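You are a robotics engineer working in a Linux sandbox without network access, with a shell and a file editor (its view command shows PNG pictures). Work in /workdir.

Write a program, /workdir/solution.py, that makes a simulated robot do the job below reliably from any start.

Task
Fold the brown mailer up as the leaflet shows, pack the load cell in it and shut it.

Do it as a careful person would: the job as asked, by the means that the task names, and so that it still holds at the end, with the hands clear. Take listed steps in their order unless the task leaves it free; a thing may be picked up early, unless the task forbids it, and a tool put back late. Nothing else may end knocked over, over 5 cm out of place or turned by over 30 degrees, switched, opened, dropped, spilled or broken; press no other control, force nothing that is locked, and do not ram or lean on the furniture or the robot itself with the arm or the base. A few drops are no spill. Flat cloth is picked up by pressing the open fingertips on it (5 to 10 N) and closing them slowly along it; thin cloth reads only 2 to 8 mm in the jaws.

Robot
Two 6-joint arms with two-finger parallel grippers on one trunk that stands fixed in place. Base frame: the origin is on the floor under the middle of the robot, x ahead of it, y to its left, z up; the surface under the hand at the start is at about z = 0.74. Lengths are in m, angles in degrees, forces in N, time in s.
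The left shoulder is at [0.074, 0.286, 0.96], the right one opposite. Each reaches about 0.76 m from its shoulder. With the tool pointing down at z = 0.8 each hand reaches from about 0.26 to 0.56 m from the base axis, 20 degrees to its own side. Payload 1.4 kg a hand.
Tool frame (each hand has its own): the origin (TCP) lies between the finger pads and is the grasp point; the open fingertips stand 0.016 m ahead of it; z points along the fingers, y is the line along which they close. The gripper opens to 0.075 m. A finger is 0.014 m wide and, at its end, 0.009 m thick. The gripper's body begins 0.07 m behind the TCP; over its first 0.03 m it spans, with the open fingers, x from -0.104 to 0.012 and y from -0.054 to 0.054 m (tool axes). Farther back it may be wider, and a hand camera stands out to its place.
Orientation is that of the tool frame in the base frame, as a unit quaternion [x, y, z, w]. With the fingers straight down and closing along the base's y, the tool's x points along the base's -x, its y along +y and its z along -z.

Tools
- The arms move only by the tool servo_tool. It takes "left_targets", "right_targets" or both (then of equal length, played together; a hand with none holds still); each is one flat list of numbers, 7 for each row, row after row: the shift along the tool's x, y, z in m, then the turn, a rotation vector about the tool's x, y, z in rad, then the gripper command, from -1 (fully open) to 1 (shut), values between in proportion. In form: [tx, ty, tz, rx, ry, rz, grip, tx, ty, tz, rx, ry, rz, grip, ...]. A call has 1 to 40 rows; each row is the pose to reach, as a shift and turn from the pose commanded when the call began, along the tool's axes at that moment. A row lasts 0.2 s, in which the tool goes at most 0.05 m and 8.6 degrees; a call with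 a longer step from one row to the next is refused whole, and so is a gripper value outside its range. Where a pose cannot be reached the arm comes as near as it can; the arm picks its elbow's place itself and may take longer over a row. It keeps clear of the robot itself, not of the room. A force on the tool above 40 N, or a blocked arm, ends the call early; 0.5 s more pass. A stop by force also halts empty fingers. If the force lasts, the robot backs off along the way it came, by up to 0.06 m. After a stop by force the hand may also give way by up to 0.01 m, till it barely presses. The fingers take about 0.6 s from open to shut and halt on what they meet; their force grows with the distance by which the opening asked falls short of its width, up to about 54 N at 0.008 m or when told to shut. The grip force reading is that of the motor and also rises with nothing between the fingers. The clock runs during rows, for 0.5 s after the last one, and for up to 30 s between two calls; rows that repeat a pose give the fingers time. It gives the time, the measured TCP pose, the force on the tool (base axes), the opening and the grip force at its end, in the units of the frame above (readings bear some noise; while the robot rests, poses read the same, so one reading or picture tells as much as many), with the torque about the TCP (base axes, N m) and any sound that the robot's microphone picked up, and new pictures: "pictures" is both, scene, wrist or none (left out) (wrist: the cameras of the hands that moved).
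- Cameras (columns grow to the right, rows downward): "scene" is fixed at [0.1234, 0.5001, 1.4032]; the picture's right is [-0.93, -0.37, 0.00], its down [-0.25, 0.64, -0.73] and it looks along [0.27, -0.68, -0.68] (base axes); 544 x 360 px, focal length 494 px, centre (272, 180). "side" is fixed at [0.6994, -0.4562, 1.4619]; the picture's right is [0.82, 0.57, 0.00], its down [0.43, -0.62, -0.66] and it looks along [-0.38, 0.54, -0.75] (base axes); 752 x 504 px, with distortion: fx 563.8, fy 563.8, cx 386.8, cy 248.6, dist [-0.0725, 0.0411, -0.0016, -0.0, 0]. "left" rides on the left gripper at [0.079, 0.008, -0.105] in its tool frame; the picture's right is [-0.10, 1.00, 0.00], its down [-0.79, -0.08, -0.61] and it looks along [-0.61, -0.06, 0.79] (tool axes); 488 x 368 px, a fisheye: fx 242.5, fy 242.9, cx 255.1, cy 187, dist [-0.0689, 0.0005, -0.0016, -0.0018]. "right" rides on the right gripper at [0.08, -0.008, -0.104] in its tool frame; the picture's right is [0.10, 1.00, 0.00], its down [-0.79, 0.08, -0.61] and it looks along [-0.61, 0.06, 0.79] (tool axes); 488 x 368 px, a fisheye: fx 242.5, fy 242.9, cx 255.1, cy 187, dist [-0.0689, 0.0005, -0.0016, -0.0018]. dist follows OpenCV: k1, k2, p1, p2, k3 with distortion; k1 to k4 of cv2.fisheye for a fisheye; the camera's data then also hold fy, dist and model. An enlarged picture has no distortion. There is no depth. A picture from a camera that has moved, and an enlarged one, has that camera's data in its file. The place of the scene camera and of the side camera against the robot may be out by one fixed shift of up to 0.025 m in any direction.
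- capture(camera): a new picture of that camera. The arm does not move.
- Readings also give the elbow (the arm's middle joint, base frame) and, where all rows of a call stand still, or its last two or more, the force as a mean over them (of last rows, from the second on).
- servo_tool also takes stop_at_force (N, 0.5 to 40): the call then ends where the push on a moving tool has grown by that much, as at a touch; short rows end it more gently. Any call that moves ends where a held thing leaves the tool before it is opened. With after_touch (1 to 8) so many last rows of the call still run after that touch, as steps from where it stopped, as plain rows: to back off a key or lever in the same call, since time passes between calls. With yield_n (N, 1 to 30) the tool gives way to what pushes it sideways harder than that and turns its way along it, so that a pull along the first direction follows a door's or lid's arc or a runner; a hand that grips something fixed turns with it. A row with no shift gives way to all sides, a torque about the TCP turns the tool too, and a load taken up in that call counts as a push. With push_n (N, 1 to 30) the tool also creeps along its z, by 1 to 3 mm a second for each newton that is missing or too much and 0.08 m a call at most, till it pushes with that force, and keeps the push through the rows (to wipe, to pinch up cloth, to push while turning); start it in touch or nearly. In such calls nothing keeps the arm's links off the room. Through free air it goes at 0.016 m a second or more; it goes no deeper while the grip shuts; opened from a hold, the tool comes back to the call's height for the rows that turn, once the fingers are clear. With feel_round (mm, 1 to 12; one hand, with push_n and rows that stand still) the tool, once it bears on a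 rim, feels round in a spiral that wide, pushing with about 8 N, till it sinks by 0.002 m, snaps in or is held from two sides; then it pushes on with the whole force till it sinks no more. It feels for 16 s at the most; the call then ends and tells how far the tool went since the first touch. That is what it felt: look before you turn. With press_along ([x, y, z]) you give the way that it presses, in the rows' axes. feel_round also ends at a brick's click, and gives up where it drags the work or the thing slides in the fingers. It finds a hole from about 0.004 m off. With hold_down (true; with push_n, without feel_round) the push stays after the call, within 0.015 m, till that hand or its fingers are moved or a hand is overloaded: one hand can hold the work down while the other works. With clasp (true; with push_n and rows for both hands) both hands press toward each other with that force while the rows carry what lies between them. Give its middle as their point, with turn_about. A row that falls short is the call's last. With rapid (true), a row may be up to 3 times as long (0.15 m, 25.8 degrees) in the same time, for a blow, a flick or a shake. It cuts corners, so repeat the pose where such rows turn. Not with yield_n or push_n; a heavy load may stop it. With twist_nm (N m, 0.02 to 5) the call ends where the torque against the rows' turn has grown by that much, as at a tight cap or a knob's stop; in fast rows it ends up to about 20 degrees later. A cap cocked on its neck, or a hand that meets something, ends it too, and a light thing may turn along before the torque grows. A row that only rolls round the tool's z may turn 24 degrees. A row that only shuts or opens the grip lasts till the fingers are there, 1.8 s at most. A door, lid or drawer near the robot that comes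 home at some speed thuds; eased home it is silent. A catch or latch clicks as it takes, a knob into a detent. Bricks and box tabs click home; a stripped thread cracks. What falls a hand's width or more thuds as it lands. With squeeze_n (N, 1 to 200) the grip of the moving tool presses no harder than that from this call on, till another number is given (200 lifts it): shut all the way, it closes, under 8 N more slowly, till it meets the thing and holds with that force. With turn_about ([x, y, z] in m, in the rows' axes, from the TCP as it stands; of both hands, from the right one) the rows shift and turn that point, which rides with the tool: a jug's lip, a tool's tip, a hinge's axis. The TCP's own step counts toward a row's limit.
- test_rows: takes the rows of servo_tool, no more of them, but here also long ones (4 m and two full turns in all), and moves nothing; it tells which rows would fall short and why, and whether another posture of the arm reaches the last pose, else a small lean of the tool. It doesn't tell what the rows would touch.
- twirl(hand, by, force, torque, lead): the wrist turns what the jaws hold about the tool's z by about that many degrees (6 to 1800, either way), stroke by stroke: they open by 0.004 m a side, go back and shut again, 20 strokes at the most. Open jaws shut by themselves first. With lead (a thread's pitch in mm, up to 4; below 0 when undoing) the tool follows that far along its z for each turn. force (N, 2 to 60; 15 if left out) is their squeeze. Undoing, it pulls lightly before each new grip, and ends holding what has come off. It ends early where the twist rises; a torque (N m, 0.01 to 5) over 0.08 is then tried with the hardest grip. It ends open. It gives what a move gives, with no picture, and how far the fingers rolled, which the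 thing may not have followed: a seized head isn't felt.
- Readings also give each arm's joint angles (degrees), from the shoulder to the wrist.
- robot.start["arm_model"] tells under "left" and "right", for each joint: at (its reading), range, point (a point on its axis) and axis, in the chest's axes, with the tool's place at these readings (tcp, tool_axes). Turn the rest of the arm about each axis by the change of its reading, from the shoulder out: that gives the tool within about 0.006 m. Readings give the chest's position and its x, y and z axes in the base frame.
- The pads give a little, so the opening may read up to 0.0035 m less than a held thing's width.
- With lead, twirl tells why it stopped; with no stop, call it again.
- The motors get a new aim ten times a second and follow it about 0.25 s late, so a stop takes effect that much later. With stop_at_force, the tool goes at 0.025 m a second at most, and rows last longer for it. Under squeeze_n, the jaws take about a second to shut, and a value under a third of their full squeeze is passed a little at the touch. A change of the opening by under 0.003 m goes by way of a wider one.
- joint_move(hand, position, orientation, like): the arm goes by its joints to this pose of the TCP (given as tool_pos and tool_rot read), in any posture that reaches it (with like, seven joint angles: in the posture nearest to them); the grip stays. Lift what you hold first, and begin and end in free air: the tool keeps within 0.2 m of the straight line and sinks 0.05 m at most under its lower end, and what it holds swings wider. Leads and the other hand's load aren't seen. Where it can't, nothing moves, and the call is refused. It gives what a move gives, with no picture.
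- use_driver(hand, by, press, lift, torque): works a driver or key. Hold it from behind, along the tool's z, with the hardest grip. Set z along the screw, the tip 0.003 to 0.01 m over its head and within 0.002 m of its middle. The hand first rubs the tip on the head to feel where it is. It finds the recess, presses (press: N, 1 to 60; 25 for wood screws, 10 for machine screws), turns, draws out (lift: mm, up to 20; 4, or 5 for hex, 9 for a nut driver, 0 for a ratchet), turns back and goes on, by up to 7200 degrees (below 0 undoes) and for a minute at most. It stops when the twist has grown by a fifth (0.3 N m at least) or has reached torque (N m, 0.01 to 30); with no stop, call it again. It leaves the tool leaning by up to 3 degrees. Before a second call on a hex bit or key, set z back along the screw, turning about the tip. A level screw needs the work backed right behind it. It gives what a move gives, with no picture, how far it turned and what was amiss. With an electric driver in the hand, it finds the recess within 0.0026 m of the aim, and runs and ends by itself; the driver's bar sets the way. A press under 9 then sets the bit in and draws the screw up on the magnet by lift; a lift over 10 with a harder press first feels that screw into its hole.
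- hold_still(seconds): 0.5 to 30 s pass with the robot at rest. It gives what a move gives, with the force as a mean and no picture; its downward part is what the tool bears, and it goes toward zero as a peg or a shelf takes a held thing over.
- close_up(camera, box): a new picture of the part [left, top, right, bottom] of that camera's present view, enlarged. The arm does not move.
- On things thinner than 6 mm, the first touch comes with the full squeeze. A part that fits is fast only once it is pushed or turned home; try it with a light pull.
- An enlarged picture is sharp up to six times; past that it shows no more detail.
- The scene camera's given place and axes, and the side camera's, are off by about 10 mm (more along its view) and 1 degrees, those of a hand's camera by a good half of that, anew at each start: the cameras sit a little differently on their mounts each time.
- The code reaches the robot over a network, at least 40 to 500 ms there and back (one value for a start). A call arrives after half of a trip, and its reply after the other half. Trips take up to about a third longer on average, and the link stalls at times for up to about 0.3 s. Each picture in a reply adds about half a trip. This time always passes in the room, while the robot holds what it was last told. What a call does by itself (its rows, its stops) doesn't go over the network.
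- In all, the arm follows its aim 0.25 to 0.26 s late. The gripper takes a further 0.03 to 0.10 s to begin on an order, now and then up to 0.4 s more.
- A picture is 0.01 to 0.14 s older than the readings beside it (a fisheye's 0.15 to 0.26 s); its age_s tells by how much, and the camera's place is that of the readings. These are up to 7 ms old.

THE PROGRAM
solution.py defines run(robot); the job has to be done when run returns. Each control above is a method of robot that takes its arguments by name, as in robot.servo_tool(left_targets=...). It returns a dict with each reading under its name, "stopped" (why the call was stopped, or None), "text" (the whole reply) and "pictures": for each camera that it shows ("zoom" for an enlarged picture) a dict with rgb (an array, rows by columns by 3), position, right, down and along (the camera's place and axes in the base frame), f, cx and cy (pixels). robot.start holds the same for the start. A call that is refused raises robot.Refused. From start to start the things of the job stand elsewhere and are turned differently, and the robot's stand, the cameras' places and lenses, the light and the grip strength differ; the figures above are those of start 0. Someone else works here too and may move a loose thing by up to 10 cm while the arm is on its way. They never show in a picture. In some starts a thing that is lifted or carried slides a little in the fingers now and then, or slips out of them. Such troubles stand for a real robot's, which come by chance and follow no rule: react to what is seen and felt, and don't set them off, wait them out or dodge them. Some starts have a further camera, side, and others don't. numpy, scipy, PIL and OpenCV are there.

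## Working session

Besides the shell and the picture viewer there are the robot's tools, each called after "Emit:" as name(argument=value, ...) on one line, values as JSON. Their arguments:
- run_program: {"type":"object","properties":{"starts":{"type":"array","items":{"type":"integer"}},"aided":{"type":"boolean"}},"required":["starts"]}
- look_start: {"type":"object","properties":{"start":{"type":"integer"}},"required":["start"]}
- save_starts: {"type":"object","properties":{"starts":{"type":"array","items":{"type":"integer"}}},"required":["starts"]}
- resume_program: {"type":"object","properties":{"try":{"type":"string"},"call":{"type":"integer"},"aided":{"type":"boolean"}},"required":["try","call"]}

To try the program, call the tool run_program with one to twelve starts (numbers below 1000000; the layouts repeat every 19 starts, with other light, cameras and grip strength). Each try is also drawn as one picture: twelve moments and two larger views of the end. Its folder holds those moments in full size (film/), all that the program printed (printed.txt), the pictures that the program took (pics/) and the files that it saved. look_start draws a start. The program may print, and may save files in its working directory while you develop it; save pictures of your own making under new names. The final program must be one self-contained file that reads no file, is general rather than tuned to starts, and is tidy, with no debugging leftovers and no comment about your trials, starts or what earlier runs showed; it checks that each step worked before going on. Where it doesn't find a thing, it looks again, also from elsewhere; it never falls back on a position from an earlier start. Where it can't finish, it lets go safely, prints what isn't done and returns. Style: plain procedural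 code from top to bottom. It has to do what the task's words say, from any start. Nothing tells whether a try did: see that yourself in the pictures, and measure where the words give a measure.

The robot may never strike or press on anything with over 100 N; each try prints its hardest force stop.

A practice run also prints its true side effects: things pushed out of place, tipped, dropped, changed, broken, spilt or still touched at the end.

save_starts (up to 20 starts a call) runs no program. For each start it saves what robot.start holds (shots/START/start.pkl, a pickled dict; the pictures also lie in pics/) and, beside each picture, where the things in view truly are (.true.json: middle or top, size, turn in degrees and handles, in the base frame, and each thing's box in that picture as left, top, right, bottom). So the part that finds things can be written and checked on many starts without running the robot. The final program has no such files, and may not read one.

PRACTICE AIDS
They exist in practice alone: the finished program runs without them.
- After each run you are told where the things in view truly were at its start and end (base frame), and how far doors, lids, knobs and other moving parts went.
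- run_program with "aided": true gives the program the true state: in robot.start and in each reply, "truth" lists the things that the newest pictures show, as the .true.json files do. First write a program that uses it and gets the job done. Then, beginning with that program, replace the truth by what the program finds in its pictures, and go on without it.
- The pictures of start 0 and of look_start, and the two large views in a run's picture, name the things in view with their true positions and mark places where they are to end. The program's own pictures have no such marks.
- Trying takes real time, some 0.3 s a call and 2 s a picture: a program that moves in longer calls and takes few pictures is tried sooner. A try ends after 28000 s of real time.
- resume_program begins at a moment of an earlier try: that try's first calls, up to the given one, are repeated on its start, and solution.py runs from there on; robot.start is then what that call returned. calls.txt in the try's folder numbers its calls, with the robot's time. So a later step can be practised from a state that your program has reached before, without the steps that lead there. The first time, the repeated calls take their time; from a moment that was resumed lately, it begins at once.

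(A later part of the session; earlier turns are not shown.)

```bash
cd /workdir; cat src/p3.py
```

```text
# ---------------------------------------------------------------- key poses

END = np.array([0, 0, 17.5])        # between the fingertips
X, Y, Z = np.eye(3)
FLOOR_PLAN = on_table(0, 0, 0)
NUDGES = [spin(2 * unit(np.array(axis))) for axis in product((-1, 0, 1), repeat=3)]
DETOURS = [(0, 0, 0), (0, 0, 35), (0, 40, 15), (-40, 0, 20), (0, 0, 80), (0, 80, 40), (-50, 50, 60)]
DECK = np.array([[0, 0, 860]]), np.array([[207, 410, 25]])      # the robot's own deck, as a box
DECK_EDGES = np.array(list(product([207], range(-410, 411, 20), (835, 885))))


def key(place, turn, point=END, gap=0, push=(0, 0, 0), frame=None):
    """A point of the tool at a place in the mailer's frame, with the hand's turn, its gap and its push."""
    return {'frame': S['mailer'] if frame is None else frame, 'place': np.array(place, float), 'turn': turn,
            'point': np.array(point, float), 'gap': gap, 'push': np.array(push, float)}


def key_at(tool, gap):
    return key((0, 0, 0), np.eye(3), (0, 0, 0), gap, frame=tool)


def vary(k, by=(0, 0, 0), **changes):
    return {**k, 'place': k['place'] + by, **changes}


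def eased(k, by=(0, 0, 0), **changes):
    return vary(k, by, push=np.zeros(3), **changes)


def backed(k, distance, up=0):
    return eased(k, up * Z - distance * k['turn'][:, 2])


def key_pose(k):
    return k['frame'] @ pose(k['place'] - k['turn'] @ k['point'], k['turn'])


def lean(camera, towards, by):
    """Fingers down and the camera at one azimuth; then the hand leant over towards another."""
    return rz(towards) @ ry(by) @ rz(camera - towards) @ rx(180)


def tip(turn, way, gap=0, finger=None):
    """The point of the fingertips that leads that way; with finger, of the finger on that side alone."""
    x, y, _ = np.tanh(8 * turn.T @ way)
    if finger is None:
        return np.array([7 * x, (gap / 2 + 7.5) * y, END[2]])
    return np.array([7 * x, np.sign(turn[:, 1] @ finger) * (gap / 2 + 3.75) + 3.75 * y, END[2]])


def on_panel(name, x, y, angles, off=0):
    """A point of the flat blank's underside, or that far off it, as it lies now; and the way it folds."""
    frame = panel_frames(angles)[name]
    return apply(frame, [x, y, -CARD / 2 - off]), frame[:3, 2]


def touch(name, x, y, angles, turn, off=0, force=0, gap=0, finger=None):
    place, way = on_panel(name, x, y, angles, off)
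    return key(place, turn, tip(turn, way, gap, finger), gap, force * way)


def fingertips(hand, point=END):
    return apply(inv(S['mailer']) @ tool_pose(hand), point)


def joints_for(hand, k):
    """The joint angles to ask for, so that the soft arm comes to this key and pushes as it says; and their margin."""
    q, margin = inverse(hand, key_pose(k))
    if k['push'].any():
        q = q + np.degrees(jacobian(hand, q, k['point']).T @ k['frame'][:3, :3] @ k['push'] / STIFFNESS)
    q = q - S['offsets'][hand]
    return q, min(margin + 3, inverse(hand, forward(hand, q))[1], (q - LIMITS[:, 0]).min(), (LIMITS[:, 1] - q).min())


def command(hand, k):
    """The pose to ask for at this key. At the edge of the arm's reach, the hand is turned as little as will do."""
    for _ in range(12):
        q, margin = joints_for(hand, k)
        if margin > 2:
            return forward(hand, q)
        k = max((vary(k, turn=turn @ k['turn']) for turn in NUDGES), key=lambda trial: joints_for(hand, trial)[1])
    raise Trouble(f'the {hand} hand cannot reach')


def leeway(hand, k):
    """The least room that the arm has at this key: to its limits, the deck, the table and what stands there."""
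    tool, area = key_pose(k), S['area']
    q, margin = joints_for(hand, k)
    if margin < -4:
        return 3 * margin
    corners = hand_corners(tool, k['gap'])
    every, body = corners.reshape(-1, 3), corners[10:].reshape(-1, 3)
    _, y, height = (body - TABLE * Z).T
    beyond_tape = np.maximum(height - 190, (height - (area['tape'] - 50 - y)) / 1.4)
    leaflet = area['far'] + 0.3 * (every[:, 2] - TABLE) - every[:, 0]
    deck = [min(box_distance(hand_corners(there, k['gap']).reshape(-1, 3), *DECK),
                box_distance(apply(inv(there), DECK_EDGES), *hand_boxes(k['gap'])))
            for there in (tool, forward(hand, q))]
    return min(3 * margin, *deck, height.min() + 5, beyond_tape.min() + 10, leaflet.min())


def between_arms(hand, tool, gap):
    """The distance from this arm, with its tool at this pose, to the other arm."""
    other = OTHER[hand]
    arms = [(tool, gap, arm_points(hand, tool)), (tool_pose(other), opening(other), arm_points(other, tool_pose(other)))]
    distances = [norm(arms[0][2][:, None] - arms[1][2], axis=2).min() - 2 * ARM_RADIUS]
    for (mine, my_gap, _), (theirs, their_gap, balls) in (arms, arms[::-1]):
        corners = hand_corners(theirs, their_gap).reshape(-1, 3)
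        distances += [box_distance(apply(inv(mine), corners), *hand_boxes(my_gap)),
                      box_distance(apply(inv(mine), balls), *hand_boxes(my_gap)) - ARM_RADIUS]
    return min(distances)


def room_beside(hand, k):
    """The distance from this key's arm to the other arm, and from its hand to the mailer."""
    tool, (places, _, owners) = key_pose(k), COARSE_RIM
    card = place_points(placed_panels(inv(tool) @ S['mailer'], S['angles']), places, owners)
    return min(box_distance(card, *hand_boxes(k['gap'])), between_arms(hand, tool, k['gap']))


def room_for(hand, keys):
    return min(leeway(hand, k) for k in keys)


# ---------------------------------------------------------------- motion

def note(reply):
    S['reply'] = reply
    S['clicked'] |= 'click' in str(reply.get('heard'))
    return reply


def set_aim(hand, aim):
    """Go to this pose by the joints, which also settles what the commanded pose is after a stop."""
    try:
        note(S['robot'].joint_move(hand=hand, position=(aim[:3, 3] / 1000).tolist(),
                                   orientation=Rotation.from_matrix(aim[:3, :3]).as_quat().tolist()))
        S['aim'][hand] = aim
    except S['robot'].Refused:
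        S['aim'][hand] = reading(hand)


def play(paths, **options):
    """Run a list of (pose, gap) rows for each hand named."""
    length = max(map(len, paths.values()))
    paths = {hand: rows + rows[-1:] * (length - len(rows)) for hand, rows in paths.items()}
    count, targets = min(length, 40), {}
    for hand, rows in paths.items():
        steps = [(inv(S['aim'][hand]) @ aim, gap) for aim, gap in rows[:count]]
        targets[hand + '_targets'] = [float(x) for step, gap in steps for x in (
            *step[:3, 3] / 1000, *np.radians(spin_of(step[:3, :3])), np.clip(1 - gap / 37.5, -1, 1))]
    try:
        reply = note(S['robot'].servo_tool(pictures='none', **targets, **options))
    except S['robot'].Refused as refusal:
        raise Trouble(f'a move was refused: {refusal}')
    stop = reply['stopped']
    if stop and 'left the tool' not in stop:        # card that gives way in the jaws is told as a lost hold
        for hand in HANDS:
            S['gap'][hand] = opening(hand)
            set_aim(hand, reading(hand))
        raise Trouble(stop)
    done = int(stop.split('row ')[1].split()[0]) if stop else count
    for hand, rows in paths.items():
        S['aim'][hand], S['gap'][hand] = rows[done - 1]
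    for hand in HANDS:
        if stop or any(name.startswith(hand) and 'out of reach' in name for name in reply):
            set_aim(hand, S['aim'][hand])
    done -= bool(stop)
    if done < length:
        return play({hand: rows[done:] for hand, rows in paths.items()}, **options)
    return reply


def straight_rows(hand, keys, step=30, turn=7, hold=0):
    rows, start, gap = [], S['aim'][hand], S['gap'][hand]
    for k in keys:
        goal = command(hand, k)
        shift, swing = goal[:3, 3] - start[:3, 3], spin_of(start[:3, :3].T @ goal[:3, :3])
        count = max(1, int(np.ceil(max(norm(shift) / step, norm(swing) / turn))))
        rows += [(pose(start[:3, 3] + u * shift, start[:3, :3] @ spin(u * swing)), gap + u * (k['gap'] - gap))
                 for u in np.arange(1, count + 1) / count]
        start, gap = goal, k['gap']
    return rows + rows[-1:] * hold


def move(hand, *keys, step=30, turn=7, hold=0, **options):
    return play({hand: straight_rows(hand, keys, step, turn, hold)}, **options)


def move_both(keys, step=30, turn=7, hold=0, **options):
    return play({hand: straight_rows(hand, [k], step, turn, hold) for hand, k in keys.items()}, **options)


def travel(hand, k, hold=1, **options):
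    """Through free air, with all joints turning evenly; the path is raised or bowed out where it lacks room."""
    start, goal = S['aim'][hand], command(hand, k)
    a, b = inverse(hand, start)[0], inverse(hand, goal)[0]

    def along(u, detour):
        here = forward(hand, a + u * (b - a)) if u < 1 else goal.copy()
        here[2, 3] = max(here[2, 3], start[2, 3] + u * (goal[2, 3] - start[2, 3]))
        here[:3, 3] += min(1, 1.5 * sin(180 * u)) * np.array(detour) * [1, -SIDE[hand], 1]
        return here

    def room(detour):
        keys = [key_at(corrected(hand, along(u, detour)), max(k['gap'], S['gap'][hand]))
                for u in np.linspace(0.1, 0.9, 9)]
        return min(12, *[min(room_beside(hand, there), 2 * leeway(hand, there) - 6) for there in keys])

    detour = DETOURS[0]
    if S['mailer'] is not None and room(detour) < 12:
        detour = max(DETOURS, key=lambda detour: room(detour) - norm(detour) / 30)
    rows, last = [], start
    for u in np.linspace(0, 1, 201):
        here = along(u, detour)
        change = inv(last) @ here
        if u == 1 or norm(change[:3, 3]) > 36 or np.trace(change[:3, :3]) < 1 + 2 * cos(6.5):
            rows.append((here, k['gap']))
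            last = here
    return play({hand: rows + rows[-1:] * hold}, **options)


def wait(seconds):
    note(S['robot'].hold_still(seconds=seconds))


def park_key(hand):
    return key((280, -360 * SIDE[hand], 250), lean(180, 0, 0), END, 75, frame=FLOOR_PLAN)


def park(hand):
    travel(hand, park_key(hand), 0, squeeze_n=200)


def pinch_shut(hand, k, what, squeeze=45):
    """Close the fingers at this key and make sure that one sheet of card is between them."""
    move(hand, eased(k, gap=0), hold=1, squeeze_n=squeeze)
    if not 0.7 < opening(hand) < 4.5:
        raise Trouble(f'the {hand} hand missed the {what}')


def stand_back():
    """Open the fingers a little, draw them out along their own length and take both hands away."""
    S['holds'].clear()
    for hand in HANDS:
        try:
            k = key_at(tool_pose(hand), min(opening(hand) + 20, 75))
            if k['frame'][2, 3] < TABLE + 190:
                move(hand, k, hold=2, squeeze_n=200)
                out = backed(k, 60)
                move(hand, out, step=15)
                move(hand, vary(out, k['frame'][2, :3] * 60))
            park(hand)
        except Trouble:
            set_aim(hand, key_pose(park_key(hand)))


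# ---------------------------------------------------------------- looking

def towards_shoulder(hand, place):
    return azimuth(shoulder(hand)[:2] - place[:2])


def sight_keys(hand, target, options, least=25):
    """Of these (camera, towards, by, distance), those from which the hand can look at a place on the table."""
    home = towards_shoulder(hand, target)
    for camera, towards, by, distance in options:
        point = S['mounts'][hand][:3, 3] + distance * np.array([-sin(22), 0, cos(22)])
        k = key(target - TABLE * Z, lean(home + camera, home + towards, by), point, 75, frame=FLOOR_PLAN)
        if leeway(hand, k) > least and (S['mailer'] is None or room_beside(hand, k) > 35):
            yield k


def glance(hand):
    return make_view(hand, S['robot'].capture(camera=hand)['pictures'][hand])


def snapshot(hand, k):
    travel(hand, k, 2, squeeze_n=200)
    return glance(hand)


def expect(spread, **angles):
    """Note the angles that creases should now have, and how far off they may be."""
    S['angles'].update(angles)
    S['unsure'].update(dict.fromkeys(angles, spread))


def suspect(*states):
    """Note other states, as crease angles, in which the mailer may be found."""
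    S['maybe'] = states


def fit_mailer(view, slack):
    """The share of the silhouette that agrees, the pose and the crease angles that suit this view best."""
    loose = ('front', 'back', 'lid', 'flap', 'outerL', 'outerR', 'wingL', 'wingR')
    spreads = {**{name: 5 for name in loose if S['angles'][name]}, **S['unsure']}
    fits = [rough_fit(view, S['mailer'], {**S['angles'], **state}, spreads, slack) for state in ({}, *S['maybe'])]
    _, frame, angles = max(fits, key=lambda fit: fit[0])
    frame, angles, share = fine_fit(view, frame, angles, list(spreads))
    return share, on_table(*planar(frame)), angles


def look(hand, slack=10):
    """Measure the mailer's pose and its doubtful creases with this hand's camera; in doubt, from elsewhere too."""
    s, seen, fits = SIDE[hand], [], []
    target = apply(S['mailer'], [0, 10, 35 if S['angles']['back'] > 30 else 0])
    options = [(s * camera, s * towards, by, distance) for distance in (280, 330, 390)
               for camera, towards in ((40, 10), (10, 10), (40, 40), (-30, -10), (-70, 0), (80, 0))
               for by in (12, 25, 0, 40)]
    for k in sight_keys(hand, target, options):
        if all(norm(key_pose(k)[:3, 3] - place) > 45 for place in seen):
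            seen.append(key_pose(k)[:3, 3])
            view = snapshot(hand, k)
            fits.append((*fit_mailer(view, slack), view))
            if fits[-1][0] < 0.6:
                fits.append((*fit_mailer(view, 40), view))
            if fits[-1][0] > 0.86 - 0.06 * len(seen) or len(seen) == 3:
                break
    share, frame, angles, view = max(fits, key=lambda fit: fit[0], default=(0, None, None, None))
    if share < 0.6:
        raise Trouble('the mailer cannot be made out')
    S.update(mailer=frame, angles=angles, unsure={}, maybe=())
    return view


def survey():
    """Raise the hands, and find the blank and the free part of the table."""
    for hand in HANDS:
        k = key_at(reading(hand), 75)
        move(hand, backed(k, max(TABLE + 250 - k['frame'][2, 3], 0)))
        park(hand)
        set_aim(hand, S['aim'][hand])
    for inwards, by in ((60, 0), (170, 10), (120, 25)):
        views = [snapshot(hand, vary(park_key(hand), (3 * by, SIDE[hand] * inwards, 0), turn=lean(180, 180, by)))
                 for hand in HANDS]
        frame, share = max((find_blank([view]) for view in views), key=lambda found: found[1])
        area = find_work_area(views)
        if share > 0.55 and area:
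            S.update(mailer=frame, area=area)
            return
    raise Trouble('the blank is not in sight')


def spread_out(hand, keys, count):
    """So many of these keys, as unlike in the arm's joints as can be, in an order that keeps moves short."""
    joints = np.array([inverse(hand, key_pose(k))[0] for k in keys]) * [2, 2, 2, 1, 1, 0.6]
    chosen = [0]
    while len(chosen) < min(count, len(keys)):
        chosen.append(norm(joints[:, None] - joints[chosen], axis=2).min(1).argmax())
    return [keys[i] for i in sorted(chosen, key=lambda i: joints[i, 5])]


def find_fingertip(grey, guess):
    left, top = np.round(guess).astype(int) - [30, 32]
    window = cv2.resize(grey[top:top + 80, left:left + 60], None, fx=4, fy=4, interpolation=cv2.INTER_CUBIC)
    threshold = (np.percentile(window[-40:], 15) + np.percentile(window[:100], 40)) / 2
    _, labels, stats, _ = cv2.connectedComponentsWithStats(np.uint8(window < threshold))
    rows, columns = np.nonzero(labels == 1 + stats[1:, cv2.CC_STAT_AREA].argmax())
    return np.array([columns[rows < rows.min() + 6].mean() + 0.5, rows.min() + 0.5]) / 4 - 0.5 + [left, top]


def solve_calibration(sightings):
    """Joint offsets and camera mounts with which all views agree on one blank that lies on the table."""
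    open_tips = np.array([[5, -38.5, 16], [5, 38.5, 16]])
    lenses, tips = {view['hand']: view['lens'] for view, _ in sightings}, {}
    for hand in HANDS:
        grey = np.median([view['grey'] for view, _ in sightings if view['hand'] == hand], 0)
        guesses = project(lenses[hand], apply(inv(S['stated mounts'][hand]), open_tips))
        tips[hand] = np.array([find_fingertip(grey, guess) for guess in guesses])
    spread = np.array([30, 30, 6] + ([2] * 6 + [6, 6, 9] + [0.6] * 3) * 2)

    def unpack(v):
        parts = dict(zip(HANDS, v[3:].reshape(2, 12)))
        return (S['mailer'] @ pose([v[0], v[1], 0], rz(v[2])), {hand: parts[hand][:6] for hand in HANDS},
                {hand: S['stated mounts'][hand] @ twist(parts[hand][6:]) for hand in HANDS})

    def residuals(v):
        frame, offsets, mounts = unpack(v)
        errors = []
        for view, seen in sightings:
            tool = forward(view['hand'], view['joints'] + offsets[view['hand']])
            error, end = tool @ mounts[view['hand']] @ seen @ inv(frame), apply(tool, END)
            errors += [*(apply(error, end) - end), *spin_of(error[:3, :3]) * 4]
        for hand in HANDS:
            errors += list(3 * (project(lenses[hand], apply(inv(mounts[hand]), open_tips)) - tips[hand]).ravel())
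        return np.r_[errors, 0.7 * v / spread]

    result = least_squares(residuals, np.zeros(27), loss='soft_l1', f_scale=1.5, x_scale=spread)
    return *unpack(result.x), abs(result.fun[:6 * len(sightings)]).max()


def calibrate():
    """Use the flat blank as a target, to learn how far joints and cameras are from what they read."""
    options = [(towards + camera, towards, by, distance) for distance, camera, towards, by in
               product((260, 320), (0, -50, 50), (0, -45, 45), (10, -5, 25, 40))]
    sightings = []
    for hand, count in (('left', 6), ('right', 6), ('left', 1)):
        park(OTHER[hand])
        keys = list(sight_keys(hand, apply(S['mailer'], [0, 35, 0]), options))
        for k in spread_out(hand, keys, count) if keys else []:
            view = snapshot(hand, k)
            frame, _, share = fine_fit(view, find_blank([view])[0], {}, [], level=False)
            if share > 0.75:
                sightings.append((view, inv(camera_pose(view)) @ frame))
                S['mailer'] = on_table(*planar(frame))
    views = [view for view, _ in sightings]
    if any(sum(view['hand'] == hand for view in views) < 4 for hand in HANDS):
        raise Trouble('too few good views of the blank')
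    frame, offsets, mounts, worst = solve_calibration(sightings)
    if worst > 8:
        raise Trouble('the views of the blank do not agree')
    S.update(mailer=frame, offsets=offsets, mounts=mounts)
    S['area'] = find_work_area(views) or S['area']
    S['cell'] = find_disc(views, cell_ground(), CELL_HEIGHT)[0]


def cell_ground():
    area, xs, ys = S['area'], GRID[:, 0, 0], GRID[0, :, 1]
    return GRID[(xs > area['near'] - 30) & (xs < area['far'] + 20)][:, (ys > area['tape'] - 190) & (ys < area['left'] + 30)]


def cell_seen_near(view, place, within, floor=0, least=0.5):
    """Whether this view shows the cell's top so near to a place; a clear view brings the cell's place up to date."""
    reach = within + 42
    grid = place + np.mgrid[-reach:reach + 1, -reach:reach + 1].transpose(1, 2, 0)
    spot, score = find_disc([view], grid, floor + CELL_HEIGHT)
    found = score > least and norm(spot - place) < within
    if found and score > 0.55:
        S['cell'] = spot
    return found


def look_for_cell(hand):
    """Find the cell's top from close by; if it is not where it was, search the table and look again."""
    options = [(camera, 0, by, distance) for distance in (230, 290, 350) for by in (0, 12, 25, 40)
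               for camera in (45, -45, 0, 90, -90)]
    middle = np.array([(S['area']['near'] + S['area']['far']) / 2, S['area']['tape'] + 60])
    for overview in (False, False, True, False):
        place = middle if overview else S['cell']
        k = next(sight_keys(hand, np.r_[place, TABLE + CELL_HEIGHT], options[40:] if overview else options), None)
        if k:
            view = snapshot(hand, k)
            if cell_seen_near(view, place, 25):
                return
            S['cell'] = find_disc([view], cell_ground(), CELL_HEIGHT)[0]
    raise Trouble('the load cell is not in sight')
```

```bash
cd /workdir; cat src/p1.py
```

```text
"""Fold a flat mailer (FEFCO 0427) as its leaflet shows, pack the load cell in it and shut it.

Lengths are in mm, angles in degrees, forces in N. The mailer's own frame lies under the middle of its
base, with x to its right, y towards the lid and z up. The hand cameras find the mailer and the angles of
its creases by fitting a model of it to their pictures; the same fit checks each fold.
"""
from functools import lru_cache
from itertools import product

import cv2
import numpy as np
from numpy.linalg import inv, norm
from scipy.optimize import least_squares
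from scipy.spatial.transform import Rotation

HANDS = ('left', 'right')
OTHER = {'left': 'right', 'right': 'left'}
SIDE = {'left': -1, 'right': 1}     # the side of the mailer that a hand works on
TAG = {'left': 'L', 'right': 'R'}
TABLE = 740
CARD = 2.8
CELL_RADIUS, CELL_HEIGHT = 26, 36

S = {}                              # all that the program knows of the robot and the room


class Trouble(Exception):
    """A step did not go as meant."""


# ---------------------------------------------------------------- geometry

def cos(a):
    return np.cos(np.radians(a))


def sin(a):
    return np.sin(np.radians(a))


def rx(a):
    c, s = cos(a), sin(a)
    return np.array([[1, 0, 0], [0, c, -s], [0, s, c]])


def ry(a):
    c, s = cos(a), sin(a)
    return np.array([[c, 0, s], [0, 1, 0], [-s, 0, c]])


def rz(a):
    c, s = cos(a), sin(a)
    return np.array([[c, -s, 0], [s, c, 0], [0, 0, 1]])


def spin(vector):
    return cv2.Rodrigues(np.radians(np.array(vector, float)))[0]


def spin_of(turn):
    return np.degrees(Rotation.from_matrix(turn).as_rotvec())


def pose(place, turn=np.eye(3)):
    matrix = np.eye(4)
    matrix[:3, :3], matrix[:3, 3] = turn, place
    return matrix


def twist(v):
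    return pose(v[:3], spin(v[3:6]))


def apply(matrix, points):
    return np.asarray(points) @ matrix[:3, :3].T + matrix[:3, 3]


def on_table(x, y, yaw):
    return pose([x, y, TABLE], rz(yaw))


def azimuth(v):
    return np.degrees(np.arctan2(v[1], v[0]))


def planar(frame):
    return np.array([frame[0, 3], frame[1, 3], azimuth(frame[:3, 0])])


def wrap(a):
    return (a + 180) % 360 - 180


def unit(v):
    return v / (norm(v, axis=-1, keepdims=True) + 1e-9)


# ---------------------------------------------------------------- the arms

LIMITS = np.array([[-148, 173], [-88, 118], [2, 175], [-88, 88], [2, 178], [-118, 118]], float)
STIFFNESS = np.array([80, 80, 80, 10, 10, 10]) * 1000.0     # N mm a radian
LINKS = np.array([[0, 0, 264], [-60, 0, 245], [0, 0, 74]])
WRIST_TO_TOOL = np.array([44.1, 0, 166.3])
ARM_RADIUS = 42


def shoulder(hand):
    return np.array([60, -300 * SIDE[hand], 960])


def forward(hand, q):
    """The tool's pose at these joint angles."""
    s = SIDE[hand]
    turn = rz(s * q[0])
    place = shoulder(hand) + turn @ [20, 0, 0]
    for angle, link in zip(q[1:4], LINKS):
        turn = turn @ ry(angle)
        place = place + turn @ link
    turn = turn @ rx(s * (q[4] - 90)) @ rz(s * q[5])
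    return pose(place + turn @ WRIST_TO_TOOL, turn)


def inverse(hand, tool):
    """The joint angles for this pose of the tool, and how far they stay from the arm's limits."""
    s = SIDE[hand]
    wrist = tool[:3, 3] - tool[:3, :3] @ WRIST_TO_TOOL - shoulder(hand)
    heading = azimuth(wrist)
    turn = rz(-heading) @ tool[:3, :3]
    pitch = azimuth([turn[2, 2], turn[0, 2]]) % 360
    roll = -np.degrees(np.arcsin(np.clip(turn[1, 2], -1, 1)))
    rest = rx(-roll) @ ry(-pitch) @ turn
    out = np.hypot(*wrist[:2]) - 20 - LINKS[2, 2] * sin(pitch)
    up = wrist[2] - LINKS[2, 2] * cos(pitch)
    upper, fore = norm(LINKS[:2], axis=1)
    stretch = (out ** 2 + up ** 2 - upper ** 2 - fore ** 2) / (2 * upper * fore)
    bend = np.degrees(np.arccos(np.clip(stretch, -1, 1)))
    lift = azimuth([up, out]) - azimuth([upper + fore * cos(bend), fore * sin(bend)])
    elbow = bend + azimuth([LINKS[1, 2], -LINKS[1, 0]])
    q = np.array([s * heading, lift, elbow, pitch - lift - elbow, 90 + s * roll, s * azimuth(rest[:, 0])])
    return q, min((q - LIMITS[:, 0]).min(), (LIMITS[:, 1] - q).min(), (0.985 - stretch) * 200)


def jacobian(hand, q, point):
    here = apply(forward(hand, q), point)
    moved = [apply(forward(hand, q + 0.01 * step), point) for step in np.eye(6)]
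    return (np.array(moved) - here).T / np.radians(0.01)


@lru_cache
def hand_boxes(gap):
    """The hand as boxes in the tool's frame (middles and half sizes): fingers, body, wrist and camera."""
    slices = ((-7, 4, 17, 7.5), (-20, -8, 4, 8.5), (-34, -20, -8, 11), (-52, -32, -20, 15),
              (-78, -44, -32, 20), (-104, -64, -44, 23))
    boxes = [(x, 8, *sorted([s * gap / 2, s * (gap / 2 + thick)]), z0, z1)
             for x, z0, z1, thick in slices for s in (-1, 1)]
    boxes += [(-104, 12, -54, 54, -86, -64), (-98, -14, -29, 29, -112, -86), (-73, -15, -29, 29, -240, -112),
              (-15, 80, -12, 12, -122, -110), (72, 104, -22, 22, -131, -99)]
    boxes = np.reshape(boxes, (-1, 3, 2))
    return boxes.mean(2), np.ptp(boxes, axis=2) / 2


def arm_points(hand, tool):
    """Middles of balls that make up the forearm and the wrist."""
    q = inverse(hand, tool)[0]
    turn = rz(SIDE[hand] * q[0])
    joints = [shoulder(hand) + turn @ [20, 0, 0]]
    for angle, link in zip(q[1:4], LINKS):
        turn = turn @ ry(angle)
        joints.append(joints[-1] + turn @ link)
    return np.array([*np.linspace(joints[1], joints[2], 7), joints[3] + turn @ [-65, 0, 0],
                     joints[3] + turn @ [-50, 0, -45]])


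def hand_corners(tool, gap):
    middles, halves = hand_boxes(gap)
    return apply(tool, middles[:, None] + halves[:, None] * np.array(list(product((-1, 1), repeat=3))))


def box_distance(points, middles, halves):
    outside = abs(points[:, None] - middles) - halves
    return (norm(np.maximum(outside, 0), axis=2) + np.minimum(outside.max(2), 0)).min()


def reading(hand):
    reply = S['reply']
    return pose(np.array(reply[hand + '_tool_pos']) * 1000,
                Rotation.from_quat(reply[hand + '_tool_rot']).as_matrix())


def corrected(hand, tool):
    """Where the tool truly is when it reads so, by the calibrated joint offsets."""
    return forward(hand, inverse(hand, tool)[0] + S['offsets'][hand])


def tool_pose(hand):
    return corrected(hand, reading(hand))


def opening(hand):
    return S['reply'][hand + '_opening'] * 1000


# ---------------------------------------------------------------- the mailer

def mirror(outline):
    return [(-x, y) for x, y in outline[::-1]]


def lay_out_panels():
    """Each panel of the flat blank: its parent, a point and the axis of its crease, and its outline."""
    middle = {
        'base': (None, 0, 1, [(73.2, -44), (73.2, 44)]),
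        'front': ('base', -44, -1, [(0.1, -81.5), (5.4, -83), (9.4, -86.9), (10.9, -92.4), (70.2, -92.4),
                                    (70.2, -44)]),
        'back': ('base', 44, 1, [(70.2, 44), (70.2, 93.2)]),
        'lid': ('back', 93.2, 1, [(62.3, 93.2), (62.3, 177.6)]),
        'flap': ('lid', 177.6, 1, [(57.2, 177.6), (57.2, 199), (55.6, 207), (51, 213.8), (44.3, 218.4),
                                   (36.2, 220)])}
    paired = {
        'outer': ('base', 73.2, [(73.2, -44), (79, -45.4), (122.3, -45.4), (122.3, 45.4), (79, 45.4),
                                 (73.2, 44)]),
        'top': ('outer', 122.3, [(122.3, -41.2), (129.2, -41.2), (129.2, 41.2), (122.3, 41.2)]),
        'inner': ('top', 129.2, [(129.2, -41.2), (175.7, -38.4), (175.7, -10), (178.7, -8), (178.7, 8),
                                 (175.7, 10), (175.7, 38.4), (129.2, 41.2)]),
        'frontear': ('front', 70.2, [(70.2, -90.2), (84.5, -89.5), (109.6, -75), (109.6, -50.5), (106, -47),
                                     (70.2, -47)]),
        'backear': ('back', 70.2, [(70.2, 47), (106, 47), (109.6, 50.5), (109.6, 75.5), (84.5, 90),
                                   (70.2, 90.8)]),
        'wing': ('lid', 62.3, [(62.3, 95.8), (69, 97), (76, 101), (83, 107), (89.5, 113.5), (96, 122),
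                               (101.8, 131.5), (101.8, 157), (62.3, 170.5)])}
    panels = {name: (parent, np.array([0, y, 0]), np.array([way, 0, 0]), np.array(half + mirror(half)))
              for name, (parent, y, way, half) in middle.items()}
    for (name, (parent, x, outline)), hand in product(paired.items(), HANDS):
        s, tag = SIDE[hand], TAG[hand]
        panels[name + tag] = (parent if parent in middle else parent + tag, np.array([s * x, 0, 0]),
                              np.array([0, -s, 0]), np.array(outline if s > 0 else mirror(outline)))
    return panels


def rim_points(spacing):
    """Points all along the panels' outlines: place, the step along the outline there, and the panel."""
    places, steps, owners = [], [], []
    for index, (_, _, _, outline) in enumerate(PANELS.values()):
        outline = np.c_[outline, np.zeros(len(outline))]
        for a, b in zip(outline, np.roll(outline, -1, 0)):
            count = max(1, int(norm(b - a) / spacing))
            places += [a + (b - a) * (i + 0.5) / count for i in range(count)]
            steps += [(b - a) / count] * count
            owners += [index] * count
    return np.array(places), np.array(steps), np.array(owners)


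PANELS = lay_out_panels()
FINE_RIM, COARSE_RIM = rim_points(4), rim_points(10)
STENCIL_ORIGIN = np.array([200, 150])
STENCILS = np.array([cv2.fillPoly(np.zeros((800, 800), np.uint8),
                                  [np.int32((outline + STENCIL_ORIGIN) * 16)], 1, shift=3)
                     for _, _, _, outline in PANELS.values()])


def panel_frames(angles):
    """For each panel, the pose that takes it from the flat blank to its place at these crease angles."""
    frames = {'base': pose([0, 0, CARD / 2])}
    for name, (parent, point, axis, _) in PANELS.items():
        if parent:
            turn = spin(axis * angles.get(name, 0))
            frames[name] = frames[parent] @ pose(point - turn @ point, turn)
    return frames


def placed_panels(frame, angles):
    return frame @ np.array(list(panel_frames(angles).values()))


def place_points(frames, points, owners):
    return np.einsum('nij,nj->ni', frames[owners, :3, :3], points) + frames[owners, :3, 3]


def first_hit(frames, points, faces):
    """Where rays from the origin first meet card; 1 is at the given points, infinity is nowhere."""
    back = inv(frames)
    eye, rays = back[:, :3, 3], points @ back[:, :3, :3].transpose(0, 2, 1)
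    nearest = np.full(len(points), np.inf)
    for face in faces:
        along = (face - eye[:, 2:]) / np.where(abs(rays[..., 2]) < 1e-6, 1e-6, rays[..., 2])
        spot = np.clip((eye[:, None, :2] + along[..., None] * rays[..., :2] + STENCIL_ORIGIN) * 2 + 0.5, 0, 799)
        column, row = spot.astype(int).transpose(2, 0, 1)
        met = (STENCILS[np.arange(len(frames))[:, None], row, column] > 0) & (along > 0)
        nearest = np.minimum(nearest, np.where(met, along, np.inf).min(0))
    return nearest
```

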